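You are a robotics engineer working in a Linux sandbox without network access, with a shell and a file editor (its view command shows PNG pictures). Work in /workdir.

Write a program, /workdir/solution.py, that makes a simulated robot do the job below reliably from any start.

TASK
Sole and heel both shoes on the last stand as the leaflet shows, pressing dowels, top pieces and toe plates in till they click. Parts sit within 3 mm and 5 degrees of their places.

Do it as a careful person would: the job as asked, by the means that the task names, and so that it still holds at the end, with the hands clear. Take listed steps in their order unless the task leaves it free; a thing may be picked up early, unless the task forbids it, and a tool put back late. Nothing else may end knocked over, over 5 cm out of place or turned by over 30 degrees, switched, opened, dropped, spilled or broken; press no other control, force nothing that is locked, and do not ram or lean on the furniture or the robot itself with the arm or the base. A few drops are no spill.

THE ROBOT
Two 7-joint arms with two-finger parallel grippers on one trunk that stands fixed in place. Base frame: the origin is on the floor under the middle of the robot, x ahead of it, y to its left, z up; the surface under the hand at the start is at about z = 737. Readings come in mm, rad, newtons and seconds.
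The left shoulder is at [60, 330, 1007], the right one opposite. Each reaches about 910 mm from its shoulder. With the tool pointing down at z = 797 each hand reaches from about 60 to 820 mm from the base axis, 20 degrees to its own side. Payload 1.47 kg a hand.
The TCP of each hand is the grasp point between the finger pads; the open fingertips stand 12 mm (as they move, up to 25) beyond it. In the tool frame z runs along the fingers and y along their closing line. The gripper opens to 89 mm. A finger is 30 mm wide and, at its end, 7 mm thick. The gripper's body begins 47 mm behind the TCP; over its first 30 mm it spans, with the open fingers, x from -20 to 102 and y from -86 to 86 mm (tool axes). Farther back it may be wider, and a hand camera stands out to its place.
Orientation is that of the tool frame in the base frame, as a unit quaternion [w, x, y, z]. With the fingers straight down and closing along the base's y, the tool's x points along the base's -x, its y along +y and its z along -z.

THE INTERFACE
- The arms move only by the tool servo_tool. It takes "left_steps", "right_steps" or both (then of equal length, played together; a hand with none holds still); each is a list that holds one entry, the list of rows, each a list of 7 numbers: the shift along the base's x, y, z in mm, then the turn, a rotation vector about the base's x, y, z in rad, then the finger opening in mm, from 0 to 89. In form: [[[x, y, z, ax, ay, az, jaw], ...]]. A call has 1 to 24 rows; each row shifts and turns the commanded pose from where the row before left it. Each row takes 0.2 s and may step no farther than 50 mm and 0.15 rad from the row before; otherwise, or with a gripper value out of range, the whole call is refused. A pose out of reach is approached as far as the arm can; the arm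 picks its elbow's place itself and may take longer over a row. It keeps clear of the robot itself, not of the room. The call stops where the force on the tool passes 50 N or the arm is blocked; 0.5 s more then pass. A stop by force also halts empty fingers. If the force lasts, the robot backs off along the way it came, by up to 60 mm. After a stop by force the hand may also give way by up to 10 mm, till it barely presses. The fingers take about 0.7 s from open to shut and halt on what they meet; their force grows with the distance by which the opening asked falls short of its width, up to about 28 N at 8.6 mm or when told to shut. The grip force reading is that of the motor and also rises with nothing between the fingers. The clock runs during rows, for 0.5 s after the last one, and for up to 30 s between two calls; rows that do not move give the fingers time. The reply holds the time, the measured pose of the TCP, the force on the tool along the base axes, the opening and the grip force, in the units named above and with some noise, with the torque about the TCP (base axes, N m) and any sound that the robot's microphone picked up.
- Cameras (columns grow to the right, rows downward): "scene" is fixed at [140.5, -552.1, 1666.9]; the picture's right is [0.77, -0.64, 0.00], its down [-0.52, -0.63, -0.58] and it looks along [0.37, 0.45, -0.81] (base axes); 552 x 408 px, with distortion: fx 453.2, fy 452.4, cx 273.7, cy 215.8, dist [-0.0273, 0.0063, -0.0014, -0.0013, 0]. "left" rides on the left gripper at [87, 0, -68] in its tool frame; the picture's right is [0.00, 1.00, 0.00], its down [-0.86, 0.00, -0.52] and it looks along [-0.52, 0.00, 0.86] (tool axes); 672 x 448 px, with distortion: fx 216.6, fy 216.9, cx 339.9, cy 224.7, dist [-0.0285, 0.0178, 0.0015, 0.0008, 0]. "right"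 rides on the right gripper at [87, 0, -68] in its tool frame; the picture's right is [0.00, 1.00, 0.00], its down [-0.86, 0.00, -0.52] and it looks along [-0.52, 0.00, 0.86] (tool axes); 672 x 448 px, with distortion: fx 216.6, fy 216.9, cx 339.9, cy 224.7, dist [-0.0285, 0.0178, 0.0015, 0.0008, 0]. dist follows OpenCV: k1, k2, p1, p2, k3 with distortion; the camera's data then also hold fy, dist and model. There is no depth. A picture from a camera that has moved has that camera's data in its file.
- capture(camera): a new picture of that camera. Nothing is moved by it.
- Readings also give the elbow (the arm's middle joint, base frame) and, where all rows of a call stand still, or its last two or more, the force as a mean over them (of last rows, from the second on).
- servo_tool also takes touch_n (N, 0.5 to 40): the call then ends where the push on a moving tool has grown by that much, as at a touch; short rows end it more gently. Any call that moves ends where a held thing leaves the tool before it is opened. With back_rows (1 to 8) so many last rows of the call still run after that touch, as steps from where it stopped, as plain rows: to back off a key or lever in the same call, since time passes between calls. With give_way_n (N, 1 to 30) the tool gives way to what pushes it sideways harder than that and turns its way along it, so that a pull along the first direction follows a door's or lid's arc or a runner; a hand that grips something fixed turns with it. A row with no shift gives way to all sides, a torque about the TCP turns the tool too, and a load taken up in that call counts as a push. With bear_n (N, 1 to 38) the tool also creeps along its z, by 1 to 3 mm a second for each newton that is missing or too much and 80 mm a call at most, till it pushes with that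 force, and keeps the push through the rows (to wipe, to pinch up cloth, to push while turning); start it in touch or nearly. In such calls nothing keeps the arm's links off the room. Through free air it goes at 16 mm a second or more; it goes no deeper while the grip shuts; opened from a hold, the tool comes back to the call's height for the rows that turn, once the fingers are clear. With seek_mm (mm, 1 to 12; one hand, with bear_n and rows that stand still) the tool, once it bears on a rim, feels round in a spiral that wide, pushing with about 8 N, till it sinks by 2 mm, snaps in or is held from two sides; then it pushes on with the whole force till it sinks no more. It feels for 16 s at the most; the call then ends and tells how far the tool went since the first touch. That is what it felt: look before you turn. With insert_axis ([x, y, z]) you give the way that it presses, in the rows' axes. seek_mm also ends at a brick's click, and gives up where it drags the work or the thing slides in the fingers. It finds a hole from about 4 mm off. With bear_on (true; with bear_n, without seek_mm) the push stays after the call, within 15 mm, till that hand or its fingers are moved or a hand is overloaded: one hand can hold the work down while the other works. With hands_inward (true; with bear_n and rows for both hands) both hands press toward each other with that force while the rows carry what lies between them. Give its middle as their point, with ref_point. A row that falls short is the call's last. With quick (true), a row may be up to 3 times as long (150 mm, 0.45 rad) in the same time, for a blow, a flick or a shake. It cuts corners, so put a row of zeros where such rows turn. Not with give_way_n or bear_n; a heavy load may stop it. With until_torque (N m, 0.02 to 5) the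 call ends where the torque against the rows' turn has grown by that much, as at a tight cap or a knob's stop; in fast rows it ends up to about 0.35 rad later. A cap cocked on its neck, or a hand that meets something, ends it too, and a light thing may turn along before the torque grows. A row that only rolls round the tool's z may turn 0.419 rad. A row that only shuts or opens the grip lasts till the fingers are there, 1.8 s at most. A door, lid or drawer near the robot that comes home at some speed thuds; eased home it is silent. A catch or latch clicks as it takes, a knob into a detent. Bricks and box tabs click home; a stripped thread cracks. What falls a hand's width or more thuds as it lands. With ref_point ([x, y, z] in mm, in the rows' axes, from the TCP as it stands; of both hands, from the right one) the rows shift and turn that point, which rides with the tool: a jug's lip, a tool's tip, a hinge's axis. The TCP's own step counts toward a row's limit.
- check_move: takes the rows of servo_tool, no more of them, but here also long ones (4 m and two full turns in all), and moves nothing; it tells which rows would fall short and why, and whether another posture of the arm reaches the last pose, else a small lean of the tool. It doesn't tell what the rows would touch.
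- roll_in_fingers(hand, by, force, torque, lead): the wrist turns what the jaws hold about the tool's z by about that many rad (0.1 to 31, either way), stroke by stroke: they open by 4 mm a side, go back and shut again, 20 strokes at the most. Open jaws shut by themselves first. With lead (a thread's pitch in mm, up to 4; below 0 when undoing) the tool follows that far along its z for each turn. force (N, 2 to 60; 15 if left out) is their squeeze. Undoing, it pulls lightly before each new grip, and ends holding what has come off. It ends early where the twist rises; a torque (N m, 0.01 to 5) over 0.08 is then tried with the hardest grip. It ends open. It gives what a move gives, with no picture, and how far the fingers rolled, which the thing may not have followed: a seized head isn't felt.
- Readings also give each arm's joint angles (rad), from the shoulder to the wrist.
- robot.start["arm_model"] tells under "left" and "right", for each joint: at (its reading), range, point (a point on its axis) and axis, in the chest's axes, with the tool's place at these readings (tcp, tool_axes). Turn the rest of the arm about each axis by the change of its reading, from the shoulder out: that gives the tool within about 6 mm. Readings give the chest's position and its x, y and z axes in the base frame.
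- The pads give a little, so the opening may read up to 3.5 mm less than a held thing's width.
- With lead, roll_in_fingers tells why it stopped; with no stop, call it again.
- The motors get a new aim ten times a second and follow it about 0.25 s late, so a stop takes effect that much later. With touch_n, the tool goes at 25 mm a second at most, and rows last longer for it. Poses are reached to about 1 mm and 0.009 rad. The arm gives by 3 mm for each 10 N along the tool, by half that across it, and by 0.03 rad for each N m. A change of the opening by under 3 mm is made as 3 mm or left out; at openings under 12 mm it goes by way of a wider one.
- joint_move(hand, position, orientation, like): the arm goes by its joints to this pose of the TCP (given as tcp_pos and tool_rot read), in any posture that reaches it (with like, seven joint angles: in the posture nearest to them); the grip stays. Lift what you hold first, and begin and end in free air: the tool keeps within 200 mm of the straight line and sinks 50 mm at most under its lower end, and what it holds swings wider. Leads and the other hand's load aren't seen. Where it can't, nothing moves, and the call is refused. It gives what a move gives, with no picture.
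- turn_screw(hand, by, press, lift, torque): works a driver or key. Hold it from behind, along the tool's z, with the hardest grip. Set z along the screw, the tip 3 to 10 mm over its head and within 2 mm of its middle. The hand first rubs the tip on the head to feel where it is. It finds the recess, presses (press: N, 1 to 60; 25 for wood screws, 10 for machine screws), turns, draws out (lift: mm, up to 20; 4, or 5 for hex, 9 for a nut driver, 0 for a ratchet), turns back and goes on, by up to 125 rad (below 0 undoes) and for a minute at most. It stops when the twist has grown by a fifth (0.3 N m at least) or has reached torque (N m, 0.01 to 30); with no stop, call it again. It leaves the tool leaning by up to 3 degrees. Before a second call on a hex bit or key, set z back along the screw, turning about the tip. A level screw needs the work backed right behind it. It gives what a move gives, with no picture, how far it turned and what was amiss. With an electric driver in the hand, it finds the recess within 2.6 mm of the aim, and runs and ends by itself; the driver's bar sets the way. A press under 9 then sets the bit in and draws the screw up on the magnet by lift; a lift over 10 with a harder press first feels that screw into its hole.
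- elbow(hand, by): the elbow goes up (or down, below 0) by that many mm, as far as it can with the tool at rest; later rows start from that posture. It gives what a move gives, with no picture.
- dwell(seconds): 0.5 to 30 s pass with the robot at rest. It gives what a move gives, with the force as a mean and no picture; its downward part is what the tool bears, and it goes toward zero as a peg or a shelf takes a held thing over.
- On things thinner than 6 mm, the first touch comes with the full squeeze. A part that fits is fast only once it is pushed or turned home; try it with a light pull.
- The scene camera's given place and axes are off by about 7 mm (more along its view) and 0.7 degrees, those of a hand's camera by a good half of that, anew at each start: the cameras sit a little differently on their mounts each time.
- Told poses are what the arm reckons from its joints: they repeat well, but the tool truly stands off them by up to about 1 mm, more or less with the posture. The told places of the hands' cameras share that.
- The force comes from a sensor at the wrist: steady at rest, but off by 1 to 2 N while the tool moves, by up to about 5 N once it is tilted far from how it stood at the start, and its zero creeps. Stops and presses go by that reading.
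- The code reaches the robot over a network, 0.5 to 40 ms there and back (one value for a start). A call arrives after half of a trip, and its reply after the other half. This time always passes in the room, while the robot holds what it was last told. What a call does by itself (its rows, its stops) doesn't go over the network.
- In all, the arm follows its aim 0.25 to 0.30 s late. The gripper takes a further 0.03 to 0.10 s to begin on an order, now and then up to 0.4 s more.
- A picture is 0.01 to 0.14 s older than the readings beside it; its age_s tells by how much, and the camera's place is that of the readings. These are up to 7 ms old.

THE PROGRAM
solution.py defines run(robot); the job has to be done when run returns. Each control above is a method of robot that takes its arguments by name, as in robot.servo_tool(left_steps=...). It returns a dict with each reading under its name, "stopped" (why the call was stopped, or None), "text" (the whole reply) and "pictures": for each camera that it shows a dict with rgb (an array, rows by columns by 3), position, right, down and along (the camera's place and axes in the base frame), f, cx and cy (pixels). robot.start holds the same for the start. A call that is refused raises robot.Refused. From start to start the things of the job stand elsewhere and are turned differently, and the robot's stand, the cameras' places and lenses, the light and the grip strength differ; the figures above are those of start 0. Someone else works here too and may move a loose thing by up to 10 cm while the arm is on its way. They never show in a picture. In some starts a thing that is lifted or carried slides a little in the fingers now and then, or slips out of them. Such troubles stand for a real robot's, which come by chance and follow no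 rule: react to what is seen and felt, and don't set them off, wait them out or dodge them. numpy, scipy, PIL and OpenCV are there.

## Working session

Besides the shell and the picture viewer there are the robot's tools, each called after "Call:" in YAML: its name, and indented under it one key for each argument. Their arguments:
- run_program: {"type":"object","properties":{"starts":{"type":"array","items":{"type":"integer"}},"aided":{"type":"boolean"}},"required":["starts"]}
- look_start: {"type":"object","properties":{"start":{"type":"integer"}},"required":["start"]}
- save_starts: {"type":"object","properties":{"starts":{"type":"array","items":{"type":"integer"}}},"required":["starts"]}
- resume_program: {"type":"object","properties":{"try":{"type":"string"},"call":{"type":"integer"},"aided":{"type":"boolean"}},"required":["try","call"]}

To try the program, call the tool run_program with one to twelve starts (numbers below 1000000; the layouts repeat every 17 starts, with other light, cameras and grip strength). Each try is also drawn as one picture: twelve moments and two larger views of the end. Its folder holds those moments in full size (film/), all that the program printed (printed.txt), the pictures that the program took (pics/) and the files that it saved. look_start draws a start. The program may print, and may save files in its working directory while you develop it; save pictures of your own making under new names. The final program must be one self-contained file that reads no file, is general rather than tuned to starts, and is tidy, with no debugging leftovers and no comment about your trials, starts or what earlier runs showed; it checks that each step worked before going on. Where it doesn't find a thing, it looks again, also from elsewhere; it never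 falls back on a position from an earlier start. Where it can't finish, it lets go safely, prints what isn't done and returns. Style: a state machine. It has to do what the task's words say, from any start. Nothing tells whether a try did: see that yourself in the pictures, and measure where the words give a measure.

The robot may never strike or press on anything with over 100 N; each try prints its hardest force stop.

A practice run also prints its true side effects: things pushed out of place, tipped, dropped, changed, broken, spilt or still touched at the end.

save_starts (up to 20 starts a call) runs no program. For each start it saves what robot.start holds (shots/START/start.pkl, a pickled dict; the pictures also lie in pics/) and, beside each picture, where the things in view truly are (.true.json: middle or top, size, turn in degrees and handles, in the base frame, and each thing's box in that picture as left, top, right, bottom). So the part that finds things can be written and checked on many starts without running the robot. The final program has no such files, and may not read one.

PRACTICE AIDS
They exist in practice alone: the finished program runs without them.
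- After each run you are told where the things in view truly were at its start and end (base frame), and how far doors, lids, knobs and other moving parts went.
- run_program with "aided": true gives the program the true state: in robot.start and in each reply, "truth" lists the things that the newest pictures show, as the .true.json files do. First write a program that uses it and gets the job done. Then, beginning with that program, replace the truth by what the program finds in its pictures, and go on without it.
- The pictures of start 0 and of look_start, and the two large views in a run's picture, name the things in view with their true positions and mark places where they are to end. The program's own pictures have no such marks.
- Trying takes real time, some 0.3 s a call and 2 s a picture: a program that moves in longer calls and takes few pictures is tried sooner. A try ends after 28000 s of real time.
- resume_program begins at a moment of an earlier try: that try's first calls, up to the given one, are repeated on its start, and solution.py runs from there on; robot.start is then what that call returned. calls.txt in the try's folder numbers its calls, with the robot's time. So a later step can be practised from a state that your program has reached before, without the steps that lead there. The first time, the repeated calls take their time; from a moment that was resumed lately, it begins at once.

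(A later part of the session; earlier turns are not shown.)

```bash
cd /workdir && sed -n '520,$p' src/f_job.py; cat src/e_bench.py
```

```text
        def height():
            return (arm.tool - home)[:3, 3] @ self.normal

        if height() < 8:
            arm.draw_back(14 - height())
        arm.jaw = spread
        if arm.miss(home) > 35 or norm(turn_vector(home @ inverse(arm.tool))) > 15:
            self.travel(arm.within_reach(shifted(home, 18 * UP)))
        arm.move([shifted(home, 14 * UP)], rest=4)
        arm.aim = blend(arm.aim, arm.tool, 0.8)
        arm.move([shifted(home, -6 * UP)], step=2, touch_n=4)
        print("before", round(height(), 1))  # DEBUG
        if clicks and height() > -2:
            arm.push_till_click()
            if arm.load: print("pressed", self.link.clicks, arm.load, round(height(), 1))  # DEBUG
        elif height() > 1.2:
            dragged = self.target @ inverse(part.pose) @ arm.tool
            dragged = shifted(dragged, (arm.tool - dragged)[2, 3] * UP)
            spiral = [shifted(dragged, apply(frame(yaw=yaw), (1.5 + yaw / 340, 0, 0))) for yaw in range(0, 720, 45)]
            arm.load = 3 + 4 * self.presses
            arm.move([dragged, *spiral, dragged], step=3, bear_n=arm.load, insert_axis=[0, 0, -1])
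            print("rubbed", round(height(), 1))  # DEBUG
        felt = height()
        arm.draw_back(14)
        if (self.link.clicks and felt < 2.2) if clicks else felt < 1.2:
            return self.next_step
        self.presses += 1
        if felt < -2:
            self.lose_part()
        if felt < -2 or self.presses > 2:
            raise Setback(f"the {part.shape.name} does not go home")
        arm.jaw = hold.opening
        arm.move([arm.within_reach(shifted(home, 22 * UP))], rest=3)
        return self.press if part.shape is DOWEL else self.inspect

    def next_step(self):
        self.part.pose = self.shoe @ self.step.place
        self.bench.loose.remove(self.part)
        self.bench.fitted.append(self.part)
        self.steps.pop(0)
        self.hold, self.failures, self.visited = None, [], []
        return self.find if self.steps else self.finish

    def recover(self):
        """Go on from where a setback has left things."""
        self.failures.append(self.hold)
        if len(self.failures) > MOST_SETBACKS:
            return self.give_up
        if self.holding():
            if self.times_failed(self.hold) % 2 == 0:
                self.hold, self.errand = self.hold._replace(put=self.hold.pick), "set down"
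            return self.carry
        if self.held is not None:
            self.let_go()
            self.lose_part()
        self.hold = None
        return self.find if self.bench else self.find_stand

    def give_up(self):
        print("Not done:", ", ".join(f"{step.shape.name} ({step.side} shoe)" for step in self.steps))
        if self.holding():
            with contextlib.suppress(Setback):
                self.lay_down(self.hold.pick)
        if self.holding():
            with contextlib.suppress(Setback):
                self.arm.aim = self.arm.tool
                self.arm.move([shifted(self.arm.tool, -200 * UP)], step=4, touch_n=4)
                self.let_go()
        return self.finish

    def finish(self):
        with contextlib.suppress(Setback):
            if self.arm:
                self.park(self.arm)
        return None


def run(robot):
    job = Job(robot)
    job.run(job.find_stand)
# ---------------------------------------------------------------- the bench, and planning on it

LEANS = (0, 8, -8, 16, -16, 24, -24, 32, -32, 40, -40, 48, -48, 56, -56)
LOOKOUTS = ((-45, 55, -55), (-45, -55, -55), (0, 55, -70), (0, -55, -70), (-60, 0, -90), (0, 0, -70))

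# How the tool sits on a grip: at the part's underside or not, turned about its z, leaning about
# the closing line, and rolled so that one finger reaches deeper than the other.
Manner = namedtuple("Manner", "under turn lean roll", defaults=[0])
# An arm's grip on a part, with the tool's pose in the part's axes.
Take = namedtuple("Take", "arm grip manner tool")
# A way to move a part: a take, the opening with which to come and go, and the part's pose where
# it is picked and where it is put.
Hold = namedtuple("Hold", "cost part arm grip manner tool opening pick put")
# Where a part of some shape may lie, and from how far to look there.
Lead = namedtuple("Lead", "shape point distance")


class Part:
    def __init__(self, shape, pose):
        self.shape, self.pose = shape, pose

    @property
    def centre(self):
        return self.shape.centre(self.pose)


def shoe_on(stand, side):
    return stand @ frame(y=-MIRROR[side] * SHOE_SPACING / 2)


class Bench:
    """Where things are, as far as they have been seen."""

    def __init__(self, stand):
        self.stand, self.leaflet, self.mats = stand, None, {}
        self.loose, self.fitted, self.leads = [], [], []

    @property
    def level(self):
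        return self.stand[2, 3] - SHOE_HEIGHT

    def boxes(self):
        foot = self.stand @ frame(z=-SHOE_HEIGHT)
        boxes = [box(foot, *corners) for corners in ROOM_BLOCKS]
        for side in MIRROR:
            shoe = shoe_on(self.stand, side)
            boxes += sole_boxes(shoe, MIRROR[side], 32)
            boxes += [box(shoe, (x0, -y, -10), (x1, y, -depth)) for x0, x1, y, depth in SHOE_BLOCKS]
        for side, mat in self.mats.items():
            boxes += [box(mat, (x0, MIRROR[side] * y0, -20), (x1, MIRROR[side] * y1, z))
                      for x0, x1, y0, y1, z in MAT_BLOCKS]
        if self.leaflet is not None:
            boxes.append(box(self.leaflet, LEAFLET.low - 12 * UP, LEAFLET.high))
        return boxes + [b for part in self.fitted for b in part.shape.boxes(part.pose)]

    def fixtures(self):
        return Obstacles(self.boxes())

    def obstacles(self, but=None):
        return Obstacles(self.boxes() + [b for part in self.loose if part is not but
                                         for b in part.shape.boxes(part.pose)])

    def landmarks(self):
        """All the things whose outlines are known."""
        return (self.loose + self.fitted + [Part(SHOES[side], shoe_on(self.stand, side)) for side in MIRROR]
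                + [Part(MAT, mat @ frame(z=MAT.thick)) for mat in self.mats.values()]
                + [Part(FOOT, self.stand @ frame(z=FOOT.thick - SHOE_HEIGHT))])

    def by_colour(self, shape, views, near, radius):
        """Sightings of the things of a shape that stand out by their colour round a point."""
        if isinstance(shape, Solid):
            fixtures = self.fixtures()
            for spot in solid_spots(shape, views):
                for guess in solid_guesses(shape, views, spot) if norm((spot - near)[:2]) < radius else []:
                    seen = fit_resting(shape, views, guess, 3)
                    if (fixtures.distance(apply(seen.pose, shape.core)).min() > -3
                            and apply(seen.pose, shape.cloud)[:, 2].min() > self.level - 5):
                        yield seen._replace(quality=seen.quality + 0.4 * (cover(shape, views, seen.pose) - 0.5))
            return
        plane = frame(*near[:2], near[2] + shape.thick / 2)
        for view in views:
            for guess in sheet_guesses(shape, view, plane, radius, np.arange(0, 360, 10), 3):
                guess = fit(shape, [view], guess, [15, 15, 12, 4, 4, 15], shape.radius / 8 + 2)
                if guess.quality > 0.35:
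                    yield fit_resting(shape, views, fit(shape, views, guess.pose, [15] * 6, 5).pose, 3)

    def by_traces(self, shape, views, near, radius):
        """Sightings of a strayed part, which may lie anyhow and on anything; doubtful ones become leads."""
        obstacles = self.obstacles()
        traces = [Traces(shape, view, self.landmarks(), obstacles) for view in views]
        traced = [fit_resting(shape, views, guess, 3) for guess in traced_guesses(shape, traces, near, radius)]
        for seen in sorted([*self.by_colour(shape, views, near, radius), *traced], key=lambda s: s.quality):
            contours = [shape.contour(view, seen.pose) for view in views]
            support = [trace.support(apply(seen.pose, points), normal)
                       for trace, (points, normal, _) in zip(traces, contours)]
            quality = 0.35 * seen.quality + 0.65 * np.array(support) + 0.03 * ((tilt_of(seen.pose) + 1) % 90 < 2)
            gap, point = obstacles.distance(apply(seen.pose, shape.cloud)).min(), shape.centre(seen.pose)
            rests = gap < 22 and obstacles.distance(apply(seen.pose, shape.core)).min() > -8
            if rests and quality.mean() > (0.6 if norm(point - near) < 8 else 0.72):
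                yield seen._replace(quality=quality.mean())
            elif quality.max() > (0.6 if rests else 0.68):
                self.leads.insert(0, Lead(shape, point, 160))

    def locate(self, shape, views, near, radius, strayed):
        """The things of a shape that a pair of views shows round a point, the surest first."""
        if strayed and shape is not TOE_PLATE:
            sightings = self.by_traces(shape, views, near, radius)
        else:
            sightings = (s for s in self.by_colour(shape, views, near, radius) if s.quality > 0.78 and s.seen > 0.4)
        found = []
        for sighting in sorted(sightings, key=lambda s: -s.quality):
            part = Part(shape, sighting.pose)
            part.q = sighting.quality, sighting.seen  # DEBUG
            if all(norm(part.centre - other.centre) > 20 for other in found):
                found.append(part)
        return found

    def note_parts(self, shapes, views, near, radius, strayed=False):
        """Add the parts that the views show, and leads to small ones that they only hint at."""

        def distinct(part, other):
            small = isinstance(part.shape, Solid) and isinstance(other.shape, Solid)
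            return norm(part.centre - other.centre) > (4 if strayed and part.shape is not other.shape else
                                                       20 if small else 5 if other in self.fitted else 14)

        for view in views if strayed and self.leaflet is not None else []:
            view.hide([apply(self.leaflet, LEAFLET.cloud)])
        for shape in sorted(shapes, key=lambda s: -s.radius):
            for view in views:
                view.obstacles = self.obstacles() if strayed or isinstance(shape, Solid) else self.fixtures()
            for part in self.locate(shape, views, near, radius, strayed):
                if all(distinct(part, other) for other in self.loose + self.fitted):
                    self.loose.append(part)
            if shape is TOE_PLATE:
                self.leads += [Lead(shape, point, 180) for view in views
                               for point in patches(shape, view) if norm(point - near) < radius]

    def note_mat(self, side):
        """Find a mat from the parts on their rests; its empty rests are leads."""

        def empty(mat):
            places = [(shape, shape.centre(mat @ pose)) for shape, pose in mat_places(side)]
            return [Lead(shape, point, 200) for shape, point in places
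                    if not any(part.shape is shape and norm(part.centre - point) < 9 for part in self.loose)]

        mats = [part.pose @ inverse(pose) for part in self.loose
                for shape, pose in mat_places(side) if shape is part.shape]
        mats = [frame(*mat[:2, 3], self.level, yaw_of(mat)) for mat in mats]
        mat = min(mats, key=lambda m: len(empty(m)), default=None)
        if mat is not None and len(empty(mat)) < 6:
            self.mats[side] = mat
            self.leads += empty(mat)

    def note_leaflet(self, views):
        seen = fit(LEAFLET, views, leaflet_guess(views, self.level), [20, 20, 2, 2, 2, 6], 20)
        if seen.quality > 0.7 and seen.seen > 0.25:
            self.leaflet = seen.pose


def clearance(arm, tool, opening, obstacles, load=None):
    """The least gap between the obstacles and the hand with its load (points in the tool's axes)."""
    middles, radii = arm.balls(tool, opening)
    gap = (obstacles.distance(middles) - radii).min()
    return gap if load is None else min(gap, obstacles.distance(apply(tool, load)).min())


def route(arm, goal, obstacles, load):
    """The lowest way to the goal that clears the obstacles, and whether it is a tight one."""

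    def gaps(poses):
        """The positions along a path, and the room that the hand has at each."""
        path = [blend(a, b, share) for a, b in zip(poses, poses[1:])
                for share in np.linspace(0, 1, int(norm(b[:3, 3] - a[:3, 3]) / 15) + 2)[1:]]
        return np.array(path)[:, :3, 3], np.array([clearance(arm, pose, opening, obstacles, load) for pose in path])

    def margin(poses, wanted=14):
        """How much room is to spare along a path; less is wanted near its ends."""
        positions, room = gaps(poses)
        near_ends = np.min(end_room.clip(max=6) - 2 + 0.08 * norm(positions[:, None] - ends), 1)
        return np.min(room - near_ends.clip(max=wanted))

    def way_out(pose):
        """The pose, or the nearest one beside or behind it, from which the hand can rise."""
        ways = [-pose[:3, 2]] + [apply(frame(yaw=yaw), (1, 0, 0.05)) for yaw in range(0, 360, 45)]
        choices = []
        for shift in [0] + [far * way for far in (25, 55, 90, 140) for way in ways]:
            beside = arm.within_reach(shifted(pose, shift)) if choices else pose
            choices.append((margin([pose, beside, raised(beside, pose[2, 3] + 200)], 5), beside))
            if choices[-1][0] >= 0:
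                break
        return max(choices, key=lambda choice: choice[0])[1]

    def raised(pose, z):
        return arm.within_reach(shifted(pose, max(z - pose[2, 3], 0) * UP))

    start, opening = arm.tool, arm.jaw if load is None else arm.opening
    first, last = start, goal
    ends, end_room = (values[[0, -1]] for values in gaps([start, start, goal]))
    best = arm.sweep(start, goal)
    spare = margin([start] + best)
    if spare < 0:
        first, last = way_out(start), way_out(goal)
        for z in max(start[2, 3], goal[2, 3]) + np.arange(0, 230, 25):
            over = raised(first, z)
            path = [first, over] + arm.sweep(over, raised(last, z)) + [last, goal]
            room = margin([start] + path)
            if room > min(spare + 1.5, 0):
                best, spare = path, room
            if spare >= 0 or z > arm.shoulder[2] + 60:
                break
    return best, first is not start or last is not goal or gaps([start] + best)[1].min() < 4


def way_to_lift(arm, part, bench):
    """The poses by which to lift a gripped part: straight up, unless something hangs over it."""

    def room(poses):
        drawn, lifted = poses
        path = [blend(drawn, lifted, share) for share in (0.15, 0.3, 0.45, 0.6, 0.8, 1)]
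        caught = above and Obstacles(above).distance(np.concatenate([apply(pose, load) for pose in path])).min() < 0
        hand = [clearance(arm, pose, arm.opening, obstacles) for pose in poses]
        return min(2, hand[1], hand[0] + 4 if drawn is not tool else 2) - 4 * bool(caught)

    tool, obstacles = arm.tool, bench.obstacles(part)
    load = apply(inverse(tool) @ part.pose, part.shape.cloud)
    above = [b for other in bench.loose if other.centre[2] > part.centre[2] + 4 for b in other.shape.boxes(other.pose)]
    way = unit(np.cross(UP, tool[:3, 1]))
    starts = [tool] + [shifted(tool, far * way + UP) for far in (12, -12, 24, -24, 36, -36, 50, -50)]
    return max(([drawn, arm.within_reach(shifted(drawn @ frame(z=-back), up * UP))]
                for drawn in starts for back, up in ((0, 30), (15, 18), (30, 6), (0, 8))[:4 if drawn is tool else 3]), key=room)


def open_side(point, obstacles):
    """The direction, as near the vertical as may be, from which what is round a point is in sight."""
    points = point + grid((-25, 0, 25), (-25, 0, 25), (14,))
    directions = [apply(frame(yaw=yaw, pitch=lean), UP) for lean in (0, 20, 35, 50) for yaw in range(0, 360, 45)]
    return min(directions, key=lambda direction: np.sum(obstacles.free_share(point + 180 * direction, points) < 1))


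def viewpoint(arm, point, eye, obstacles):
    """The easiest pose of the tool in which its camera looks at a point from about eye."""
    choices = []
    for yaw, off, lift in itertools.product(range(0, 360, 30), (10, 25, 40), (0, 50, 100)):
        tool = frame(yaw=yaw) @ DOWN
        sight = apply(tool @ frame(pitch=-off), UP)
        tool = turned(tool, swing(sight, point - eye - lift * UP), np.zeros(3))
        wanted = shifted(tool, eye + lift * UP - apply(tool, CAMERA))
        tool = arm.within_reach(wanted)
        cost = (arm.strain(tool) + 0.5 * (2 * abs(off - 25) + lift + norm(tool[:3, 3] - wanted[:3, 3]))
                + 0.3 * (180 - tilt_of(tool)) + 0.05 * abs(arm.twist(tool) - arm.twist(arm.tool)))
        choices.append((cost, tool))
    for cost, tool in sorted(choices, key=lambda c: c[0]):
        if cost < np.inf and clearance(arm, tool, WIDE_OPEN, obstacles) > 20:
            return tool
    return None


def lookout(hold, obstacles):
    """A free pose of the tool beside a hold, from which the part is in sight, if there is one."""
    arm, points = hold.arm, apply(hold.pick, hold.part.shape.inner)
    for room, shift in itertools.product((10, 4), LOOKOUTS):
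        tool = arm.within_reach(hold.pick @ hold.tool @ frame(*shift))
        if (arm.strain(tool) < np.inf and clearance(arm, tool, hold.opening, obstacles) > room
                and np.mean(obstacles.free_share(apply(tool, CAMERA), points) > 0.9) > 0.7):
            return tool
    return None


@functools.lru_cache(maxsize=None)
def tool_on(shape, grip, manner):
    """The tool's pose in a part's axes for a grip."""
    rotation = frame(pitch=manner.lean) @ DOWN
    pad = apply(rotation, grid(np.arange(-15, 15.1), (0,), tip_reach(grip.width) - np.arange(0, 38, 0.5)))
    depth = pad[:, 2].min() + grip.bite - pad[:, 2]
    middle = pad[(depth > 0) & (depth < shape.thick), 0].mean()
    face = frame(*grip.at, pitch=grip.pitch) @ (shape.overturn if manner.under else frame())
    sunk = abs(np.sin(np.radians(manner.roll))) * grip.width / 2
    return (face @ frame(z=-sunk, yaw=grip.yaw - 90 + manner.turn, roll=manner.roll)
            @ shifted(rotation, [-middle, 0, -grip.bite - pad[:, 2].min()]))


def takes_by(grips, arms, part, rolls=(0,)):
    """All the ways in which the tools can sit on these grips of a part."""
    under = all(tilt_of(part.pose @ twin) > 110 for twin in part.shape.twins)
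    manners = [Manner(under, *angles) for angles in itertools.product((0, 180), LEANS, rolls)]
    return [Take(arm, grip, manner, tool_on(part.shape, grip, manner))
            for arm, grip, manner in itertools.product(arms, grips, manners)]


def makeshift_takes(arms, part, obstacles):
    """Takes of a part that lies in a tight place: good enough to move it, but not to fit it."""
    points = apply(part.pose, part.shape.cloud)

    def pinch(yaw, lean, roll, aside, bite):
        """The tool's pose, and the line between the two points of contact in its axes."""
        attitude = frame(yaw=yaw, roll=roll) @ frame(pitch=lean) @ DOWN
        local = points @ attitude[:3, :3]
        a, b = (np.average(local, 0, np.exp(5 * (y - y.max()))) for y in (-local[:, 1], local[:, 1]))
        depth = max(a[2], b[2]) + bite - tip_reach(min(b[1] - a[1], WIDE_OPEN))
        return attitude @ frame((a[0] + b[0]) / 2 + aside, (a[1] + b[1]) / 2, depth), b - a

    def trouble(x, arm):
        tool, line = pinch(*x)
        posture, skew = arm.posture(tool), angle_between(line, np.array([0, 1, 0]))
        gap = min(clearance(arm, shifted(tool, 2.5 * UP), min(line[1] + more, WIDE_OPEN), obstacles)
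                  for more in (0, 13))
        excess = (3 - gap, 3 * (posture.stretch - FULL_STRETCH + 0.5), 22 - posture.bend, line[1] - 72,
                  abs(arm.twist(tool)) - 150, 0.5 * (skew - 25), abs(x[3]) + abs(line[0]) / 2 - 13.5)
        return 10 * np.maximum(excess, 0).sum() + 0.5 * skew + abs(x - [0, 0, 0, 0, 4]) @ [0, 0.3, 0.5, 0.7, 3]

    bounds = np.array([(-270, 270), (-60, 60), (-15, 15), (-13, 13), (2.5, 8)])
    tries = CHANCE.uniform(*bounds.T, (1200, 5))
    for arm in arms:
        for x in sorted(tries, key=functools.partial(trouble, arm=arm))[:8]:
            best = minimize(trouble, x, (arm,), "Nelder-Mead", bounds=bounds, options={
                "maxfev": 350, "initial_simplex": np.r_[[x], x - np.diag(4 * np.sign(x - bounds.mean(1)))]})
            tool, line = pinch(*best.x)
            if best.fun < 100:
                grip = Grip(None, round(best.x[0] % 360 / 45), 0, line[1], 6.0, best.fun)
                yield Take(arm, grip, Manner(False, 0, 0), inverse(part.pose) @ tool)


def ways_to_hold(takes, part, obstacles, puts):
    """The ways to bring a part, by one of the takes, to one of the poses puts."""

    def easiest(poses, opening):
        choices = [(np.inf, None)]
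        for pose in (pose @ twin for pose in poses for twin in (shape.twins if grip.width else [frame()])):
            tilt = 180 - tilt_of(pose @ tool)
            strain = arm.strain(pose @ tool) if tilt < 66 else np.inf
            if strain == np.inf:
                continue
            gap = min(clearance(arm, shifted(pose @ tool, 2.5 * UP), jaw, obstacles) for jaw in (opening, grip.width))
            if gap > -1.5:
                room = clearance(arm, pose @ tool @ frame(z=-14), opening, obstacles)
                slant = angle_between(apply(pose @ tool, CAMERA) - shape.centre(pose), UP)
                choices.append((strain + 0.3 * tilt + 10 * max(0, 1 - gap) + 4 * max(0, 8 - room)
                                + 0.6 * max(0, slant - 55), pose))
        return min(choices, key=lambda choice: choice[0])

    shape = part.shape
    for arm, grip, manner, tool in takes:
        for spare, risk in ((8 if shape in SOLES.values() else 13, 0), (6, 30)):
            opening = grip.width + spare
            pick_cost, pick = easiest([part.pose], opening)
            if pick is not None:
                break
        put_cost, put = easiest([] if pick is None else puts, opening)
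        if put is not None:
            cost = (grip.cost + risk + 0.6 * abs(manner.lean) + 3 * abs(manner.roll) + pick_cost + put_cost
                    + 0.1 * abs(part.centre[1] - put[1, 3])
                    + 0.08 * (abs(part.centre[1] - arm.shoulder[1]) + abs(put[1, 3] - arm.shoulder[1])))
            yield Hold(cost, part, arm, grip, manner, tool, opening, pick, put)


def cost_to_fit(arms, part, obstacles, entry):
    holds = ways_to_hold(takes_by(part.shape.grips, arms, part), part, obstacles, [entry])
    return min((hold.cost for hold in holds), default=np.inf)


def stopovers(arms, part, obstacles, entry, spots):
    """The poses in which to set a part down on one of the spots, so that it is then easy to fit."""
    shape = part.shape
    rest, *others = {TOE_PLATE: (49, 62, 75), DOWEL: (90,)}.get(
        shape, (0, 70, -70) if tilt_of(part.pose) > 90 else (0,))
    choices = []
    for spot in spots:
        costs = [cost_to_fit(arms, Part(shape, shape.lying(spot, yaw, rest)), obstacles, entry)
                 for yaw in range(-15, 330, 30)]
        choices += zip(np.maximum(costs, np.roll(costs, -1)), itertools.repeat(spot), range(0, 360, 30))
    least = min(cost for cost, _, _ in choices)
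    return [shifted(shape.lying(spot, yaw, pitch), 8 * (shape is TOE_PLATE) * UP)
            for cost, spot, yaw in choices if cost < least + 45 for pitch in (rest, *others)]


def ways_to_slide(arms, part, obstacles, entry):
    """The ways to push a sheet by its edge, with shut fingers, to where it is easy to take."""
    shape = part.shape
    for yaw in range(0, 360, 90):
        way, aside = frame(yaw=yaw)[:3, :2].T
        pose = shifted(part.pose, 40 * (part.pose[:3, :3] @ way) * [1, 1, 0])
        if (obstacles.distance(apply(pose, shape.cloud) + 5 * UP).min() < -3
                or cost_to_fit(arms, Part(shape, pose), obstacles, entry) > 130):
            continue
        for off in (0, -0.16, 0.16):
            edge = shape.rim[np.argmin(unit(shape.rim - shape.middle - off * shape.radius * aside) @ way)]
            paddle = Grip(tuple(edge - 17 * way), yaw + 90, 0, 0.0, shape.thick + 1.5, 100 * abs(off))
            takes = [take for take in takes_by([paddle], arms, part)
                     if 0 <= (-take.manner.lean if take.manner.turn else take.manner.lean) <= 32]
            yield from ways_to_hold(takes, part, obstacles, [pose])
```

```bash
cd /workdir && cat src/a_geometry.py src/d_arm.py
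```

```text
"""Sole and heel the two shoes on the last stand, step by step as the leaflet shows.

Each hand first calibrates its camera on the shoes and surveys its half of the bench.  A state
machine then takes every part through find, grasp, carry, insert, press and verify.  Parts are
found by fitting their outlines to colour edges in the hand cameras' pictures.
Lengths are in mm, angles in degrees, poses are 4 x 4 matrices in the base frame.
"""
import contextlib
import copy
import functools
import itertools
from collections import namedtuple

import cv2
import numpy as np
from scipy.interpolate import PchipInterpolator
from scipy.optimize import minimize
from scipy.spatial.transform import Rotation

# ---------------------------------------------------------------- poses

UP = np.array([0.0, 0.0, 1.0])
inverse = np.linalg.inv


def norm(v):
    return np.linalg.norm(v, axis=-1)


def unit(v):
    return v / (norm(v)[..., None] + 1e-12)


def turn_matrix(vector):
    return cv2.Rodrigues(np.radians(np.asarray(vector, float)))[0]


def turn_vector(matrix):
    return np.degrees(Rotation.from_matrix(matrix[:3, :3]).as_rotvec())


def pose_of(rotation, position):
    pose = np.eye(4)
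    pose[:3, :3], pose[:3, 3] = rotation, position
    return pose


def frame(x=0.0, y=0.0, z=0.0, yaw=0.0, pitch=0.0, roll=0.0):
    rotation = turn_matrix([0, 0, yaw]) @ turn_matrix([0, pitch, 0]) @ turn_matrix([roll, 0, 0])
    return pose_of(rotation, [x, y, z])


def apply(pose, points):
    return np.asarray(points, float) @ pose[:3, :3].T + pose[:3, 3]


def shifted(pose, shift):
    return pose_of(pose[:3, :3], pose[:3, 3] + shift)


def turned(pose, vector, about):
    rotation = turn_matrix(vector)
    return pose_of(rotation, about - rotation @ about) @ pose


def blend(a, b, share):
    rotation = turn_matrix(share * turn_vector(b @ inverse(a))) @ a[:3, :3]
    return pose_of(rotation, a[:3, 3] + share * (b[:3, 3] - a[:3, 3]))


def angle_between(a, b):
    return np.degrees(np.arccos(np.clip(unit(a) @ unit(b), -1, 1)))


def swing(a, b):
    """The shortest turn that takes direction a to direction b."""
    return unit(np.cross(a, b)) * angle_between(a, b)


def yaw_of(pose):
    return np.degrees(np.arctan2(pose[1, 0], pose[0, 0]))


def tilt_of(pose):
    return angle_between(pose[:3, 2], UP)


def grid(*axes):
    return np.array(list(itertools.product(*axes)), float)


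def box(pose, a, b):
    """The box between two corners, given in the axes of a pose: its own pose and half sizes."""
    a, b = np.array(a, float), np.array(b, float)
    return pose_of(pose[:3, :3], apply(pose, (a + b) / 2)), abs(b - a) / 2


class Obstacles:
    """Boxes that the hand keeps clear of and that the camera can't see through."""

    def __init__(self, boxes):
        poses, halves = map(np.array, zip(*boxes))
        self.turns, self.middles, self.halves = poses[:, :3, :3], poses[:, None, :3, 3], halves[:, None]

    def distance(self, points):
        out = abs((points - self.middles) @ self.turns) - self.halves
        return (norm(np.maximum(out, 0)) + np.minimum(out.max(-1), 0)).min(0)

    def free_share(self, eye, points):
        """What share of the way from the eye to each point is free; the boxes count as a little smaller."""
        start = (eye - self.middles) @ self.turns
        way = (points - eye) @ self.turns + 1e-9
        middle, half = -start / way, np.maximum(self.halves - 2, 0.1) / abs(way)
        enters, leaves = (middle - half).max(-1), (middle + half).min(-1)
        return np.where((enters < leaves) & (leaves > 0), enters, 1).clip(0, 1).min(0)


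# ---------------------------------------------------------------- the arms

DOWN = frame(roll=180)                    # the fingers point down and the camera is ahead of them
CAMERA = np.array([87.0, 0.0, -68.0])     # in the tool's axes
UPPER_ARM, FOREARM, WRIST_OFFSET, HAND_LENGTH = 297.7, 351.2, 76.0, 247.0
FOREARM_KINK = np.radians(12.75)
ELBOW_RADIUS = 150.0
FULL_STRETCH = 644.0
EASY_POSTURE = [0.0, -0.5, 0.0, 2.1, 0.0, 1.4, 0.0]
WIDE_OPEN = 89.0
PUSHES = (14, 26, 38, 42, 45, 48, 48)
GIVE = (0.25, 0.7)                        # how far each newton on the tool moves it outward and up

Posture = namedtuple("Posture", "elbow wrist ahead stretch bend")


class Setback(Exception):
    """A step did not work out and has to be taken up afresh."""


@functools.lru_cache(maxsize=None)
def hand_balls(opening):
    """Balls (x, y, z, radius) in the tool's axes that cover the fingers, gripper and camera."""
    half, tip = opening / 2, tip_reach(opening)
    side = np.r_[grid((-13, -6, 0, 6, 13), (half + 2, half + 5.5), (tip - 2, tip - 9), (2,)),
                 grid((-10, 0, 10), (half + 5.5,), (tip - 20, tip - 32), (6,)),
                 grid((-8, 8), (half + 10,), (tip - 49,), (12,)),
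                 grid((-9, 9), (half + 24, half + 37.5), (tip - 65,), (9,)),
                 grid((-5, 5), (half + 27,), (tip - 82,), (13,)),
                 grid((-17, 17), (12, 38), (-54,), (12,)),
                 [(0, 24, -72, 30), (0, 16, -98, 33), (0, 10, -125, 36), (0, 42, -160, 13),
                  (86, 8, -84, 22), (-43, 6, -92, 19), (-43, 6, -108, 19)]]
    middle = np.r_[[(55, 0, -108, 15)], grid((0,), (0,), np.arange(-250, -149, 25), (40,))]
    return np.r_[side, side * [1, -1, 1, 1], middle]


class Link:
    """The robot, with its latest readings and the clicks heard so far."""

    def __init__(self, robot):
        self.robot, self.readings, self.clicks = robot, robot.start, 0

    def call(self, control, **arguments):
        try:
            reply = getattr(self.robot, control)(**arguments)
        except self.robot.Refused as refusal:
            raise Setback(refusal) from refusal
        self.clicks += any(sound in str(reply.get("heard")) for sound in ("snap", "click"))
        self.readings = {**self.readings, **reply}
        return reply


class Arm:
    """One arm with its gripper and camera."""

    def __init__(self, link, side):
        self.link, self.side = link, side
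        start = link.robot.start
        self.model, self.chest = start["arm_model"][side], frame(*start["chest position"])
        self.shoulder = apply(self.chest, self.model["point"][0])
        self.grey = bench_tone(start["pictures"][side]["rgb"])
        self.jaw = WIDE_OPEN
        self.aim = self.tool              # where the rows sent so far have led the tool
        self.load = 0                     # how hard the tool was last told to push
        self.fix = np.eye(4)
        self.stand = None                 # the stand's pose as this arm reckons it
        self.room = None                  # the walls and the bench, once they are known

    def reading(self, name):
        return np.array(self.link.readings[f"{self.side}_{name}"], float)

    @property
    def tool(self):
        rotation = Rotation.from_quat(np.roll(self.reading("tool_rot"), -1)).as_matrix()
        return pose_of(rotation, self.reading("tcp_pos"))

    @property
    def opening(self):
        return float(self.reading("opening"))

    @property
    def joints(self):
        return np.degrees(self.reading("joint angles"))

    def chain(self, joints):
        """The places and axes of the joints at these angles, and the TCP's place."""
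        pose, places, axes = self.chest, [], []
        for angle, place, axis in zip(joints - np.degrees(self.model["at"]), self.model["point"], self.model["axis"]):
            places.append(apply(pose, place))
            axes.append(pose[:3, :3] @ axis)
            pose = turned(pose, angle * axes[-1], places[-1])
        return np.array(places), np.array(axes), apply(pose, self.model["tcp"])

    def elbow_drift(self, joints):
        """How far the elbow has swung out to a side, as a share of what is safe."""
        elbow, wrist = self.chain(joints)[0][3:5]
        aside = abs((elbow - self.shoulder) @ unit(np.cross(UP, wrist - self.shoulder)))
        gap = self.room.distance(elbow[None])[0] - ELBOW_RADIUS if self.room else 30
        return max(aside / 90, min(aside / 25, 1 - gap / 90))

    def safe_rows(self, path):
        """How many of the poses the arm can follow, with the least motion, before its elbow drifts too far."""
        joints = self.joints
        for count, (a, b) in enumerate(zip([self.aim] + path, path)):
            places, axes, tcp = self.chain(joints)
            slopes = np.c_[np.radians(np.cross(axes, tcp - places)), axes].T
            joints = joints + np.linalg.pinv(slopes) @ np.r_[(b - a)[:3, 3], turn_vector(b @ inverse(a))]
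            if count > 1 and self.elbow_drift(joints) > 1:
                return count
        return len(path)

    def posture(self, tool):
        """How the arm stands, with its elbow up, to bring the tool to this pose."""
        axis = tool[:3, 2]
        wrist = flange = tool[:3, 3] - HAND_LENGTH * axis
        ahead = unit((flange - self.shoulder) * [1, 1, 0])
        for _ in range(3):
            wrist = flange - WRIST_OFFSET * ahead
            stretch, along = norm(wrist - self.shoulder), unit(wrist - self.shoulder)
            cosine = np.clip((UPPER_ARM ** 2 - FOREARM ** 2 + stretch ** 2) / (2 * stretch * UPPER_ARM), -1, 1)
            over = unit(UP - along[2] * along)
            elbow = self.shoulder + UPPER_ARM * (cosine * along + np.sqrt(1 - cosine ** 2) * over)
            fall = np.arctan2((elbow - wrist) @ over, (wrist - elbow) @ along) + FOREARM_KINK
            forearm = np.cos(fall) * along - np.sin(fall) * over
            ahead = unit(forearm - (forearm @ axis) * axis)
        under = -np.sin(fall) * along - np.cos(fall) * over
        downward = unit(axis - (axis @ forearm) * forearm) @ under
        bend = angle_between(forearm, axis) * np.interp(downward, (-0.8, 0.4), (0, 1))
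        return Posture(elbow, wrist, ahead, stretch, bend)

    def twist(self, tool):
        """The angle of the last joint at this pose."""
        ahead = self.posture(tool).ahead
        return np.degrees(np.arctan2(-ahead @ tool[:3, 1], ahead @ tool[:3, 0]))

    def strain(self, tool):
        """How awkward a pose is for the arm; infinite where it is out of reach."""
        posture, twist = self.posture(tool), abs(self.twist(tool))
        across = MIRROR[self.side] * posture.wrist[1]
        if not 205 < posture.stretch < FULL_STRETCH or twist > 160 or posture.bend < 18 or across > 230:
            return np.inf
        return (max(0, posture.stretch - 625, 8 * (posture.stretch - 637), 0.2 * (260 - posture.stretch))
                + max(0.03 * twist, 0.4 * (twist - 105)) + max(0, 30 - posture.bend))

    def outward(self, tool):
        return unit((tool[:3, 3] - self.shoulder) * [1, 1, 0])

    def within_reach(self, tool):
        """The pose, drawn toward the shoulder as far as it must be."""
        return shifted(tool, -1.1 * max(0, self.posture(tool).stretch - FULL_STRETCH + 3) * self.outward(tool))

    def balls(self, tool, opening):
        """The middles and radii of balls that cover the hand and the forearm."""
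        hand, posture = hand_balls(round(opening)), self.posture(tool)
        forearm = np.linspace(posture.wrist, posture.elbow, 5)
        return np.r_[apply(tool, hand[:, :3]), forearm], np.r_[hand[:, 3], [60] * 4, ELBOW_RADIUS]

    def sweep(self, start, goal):
        """Poses from start to goal along which the last joint stays within its range."""
        joint = MIRROR[self.side] * self.joints[-1]
        twists = joint + (self.twist(start) - joint + 180) % 360 - 180, self.twist(goal)
        count = int(max(norm(goal[:3, 3] - start[:3, 3]) / 40, abs(twists[1] - twists[0]) / 15)) + 1
        poses = []
        for share in np.arange(1, count) / count:
            pose = turned(start, share * swing(start[:3, 2], goal[:3, 2]), start[:3, 3])
            pose = self.within_reach(shifted(pose, share * (goal[:3, 3] - start[:3, 3])))
            poses.append(pose @ frame(yaw=np.interp(share, (0, 1), twists) - self.twist(pose)))
        return poses + [goal]

    def move(self, poses, step=32.0, rest=0, **options):
        """Take the tool through the poses and let it rest; gives the reason if it was stopped."""
        path = [self.aim]
        for a, b in zip(path + poses, poses):
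            count = int(max(norm(b[:3, 3] - a[:3, 3]) / step, norm(turn_vector(b @ inverse(a))) / 7.5)) + 1
            path += [blend(a, b, (i + 1) / count) for i in range(count)]
        path = path[1:] + path[-1:] * rest
        while path:
            count = self.safe_rows(path[:24]) if step > 30 else 24
            leg, path = path[:count], path[count:]
            rows = [np.r_[b[:3, 3] - a[:3, 3], np.radians(turn_vector(b @ inverse(a))), self.jaw].tolist()
                    for a, b in zip([self.aim] + leg, leg)]
            reply = self.link.call("servo_tool", **{self.side + "_steps": [rows]}, **options)
            self.aim = leg[-1]
            if reply["stopped"] or "bear_n" in options or "out of reach" in reply["text"]:
                self.aim = self.tool
                return reply["stopped"] or ("the arm fell short" if path else None)
            if path and step > 30:
                self.raise_elbow()
        return None

    def miss(self, goal):
        """How far the fingertips are from where they would be at the goal."""
        tips = grid((-15, 15), (-15, 15), (20,))
        return norm(apply(self.tool, tips) - apply(goal, tips)).mean()

    def settle(self, goal, **options):
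        """Lower the tool to a pose close by, again and again till it stands there exactly."""
        for _ in range(5):
            self.aim = blend(self.aim, self.tool, 0.6)
            stopped = self.move([shifted(goal, 2.5 * UP), goal], step=5, rest=1, **options)
            if stopped or self.miss(goal) < 0.5:
                return stopped
        return None

    def bear(self, force):
        """Push straight down on what the tool touches, giving way to all sides."""
        self.load = force
        if force <= 38:
            return self.move([], rest=10, bear_n=force, give_way_n=1, insert_axis=[0, 0, -1])
        excess = self.reading("contact_force") - force * UP
        return self.move([shifted(self.aim, 0.5 * excess)], step=1.0, rest=2)

    def push_till_click(self):
        """Push harder and harder; give up where the fingertips slip off."""
        start = self.tool
        for force in PUSHES:
            if self.link.clicks or self.miss(start) > 11 or self.bear(force):
                return

    def draw_back(self, height):
        """Raise the tool, and take back in the same row what the arm has given under a push."""
        tool = self.tool
        self.aim = shifted(tool, -self.load * (GIVE[0] * self.outward(tool) + GIVE[1] * UP))
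        self.move([self.within_reach(shifted(tool, height * UP))], step=49.9 if self.load > 3 else 10, rest=1)
        self.aim, self.load = self.tool, 0

    def grip(self, width):
        self.jaw = max(width - 12, 0.0)
        self.move([], rest=5)

    def let_go(self, opening):
        """Ease the grip off before the fingers move, so that the part doesn't spring."""
        openings = [*np.arange(max(self.jaw + 4, 12), opening - 3, 4.0), opening, opening]
        self.link.call("servo_tool", **{self.side + "_steps": [[[0.0] * 6 + [float(o)] for o in openings]]})
        self.jaw = opening

    def raise_elbow(self):
        """Bring the elbow back over the arm where it has swung out to a side."""
        for _ in range(3):
            if self.elbow_drift(self.joints) > 0.6:
                lacking = (self.posture(self.tool).elbow - self.reading("elbow"))[2]
                self.link.call("elbow", hand=self.side, by=float(max(lacking, 0) + 10))

    def unwind(self, goal):
        """Go by the joints to a pose in free air, and into an easy posture."""
        orientation = np.roll(Rotation.from_matrix(goal[:3, :3]).as_quat(), 1)
        self.link.call("joint_move", hand=self.side, position=goal[:3, 3].tolist(),
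                       orientation=orientation.tolist(), like=EASY_POSTURE)

    def view(self, picture, obstacles=None):
        return View(picture, self.fix, self.grey, self.tool, self.opening, obstacles)

    def look(self, obstacles=None):
        return self.view(self.link.call("capture", camera=self.side)["pictures"][self.side], obstacles)
```

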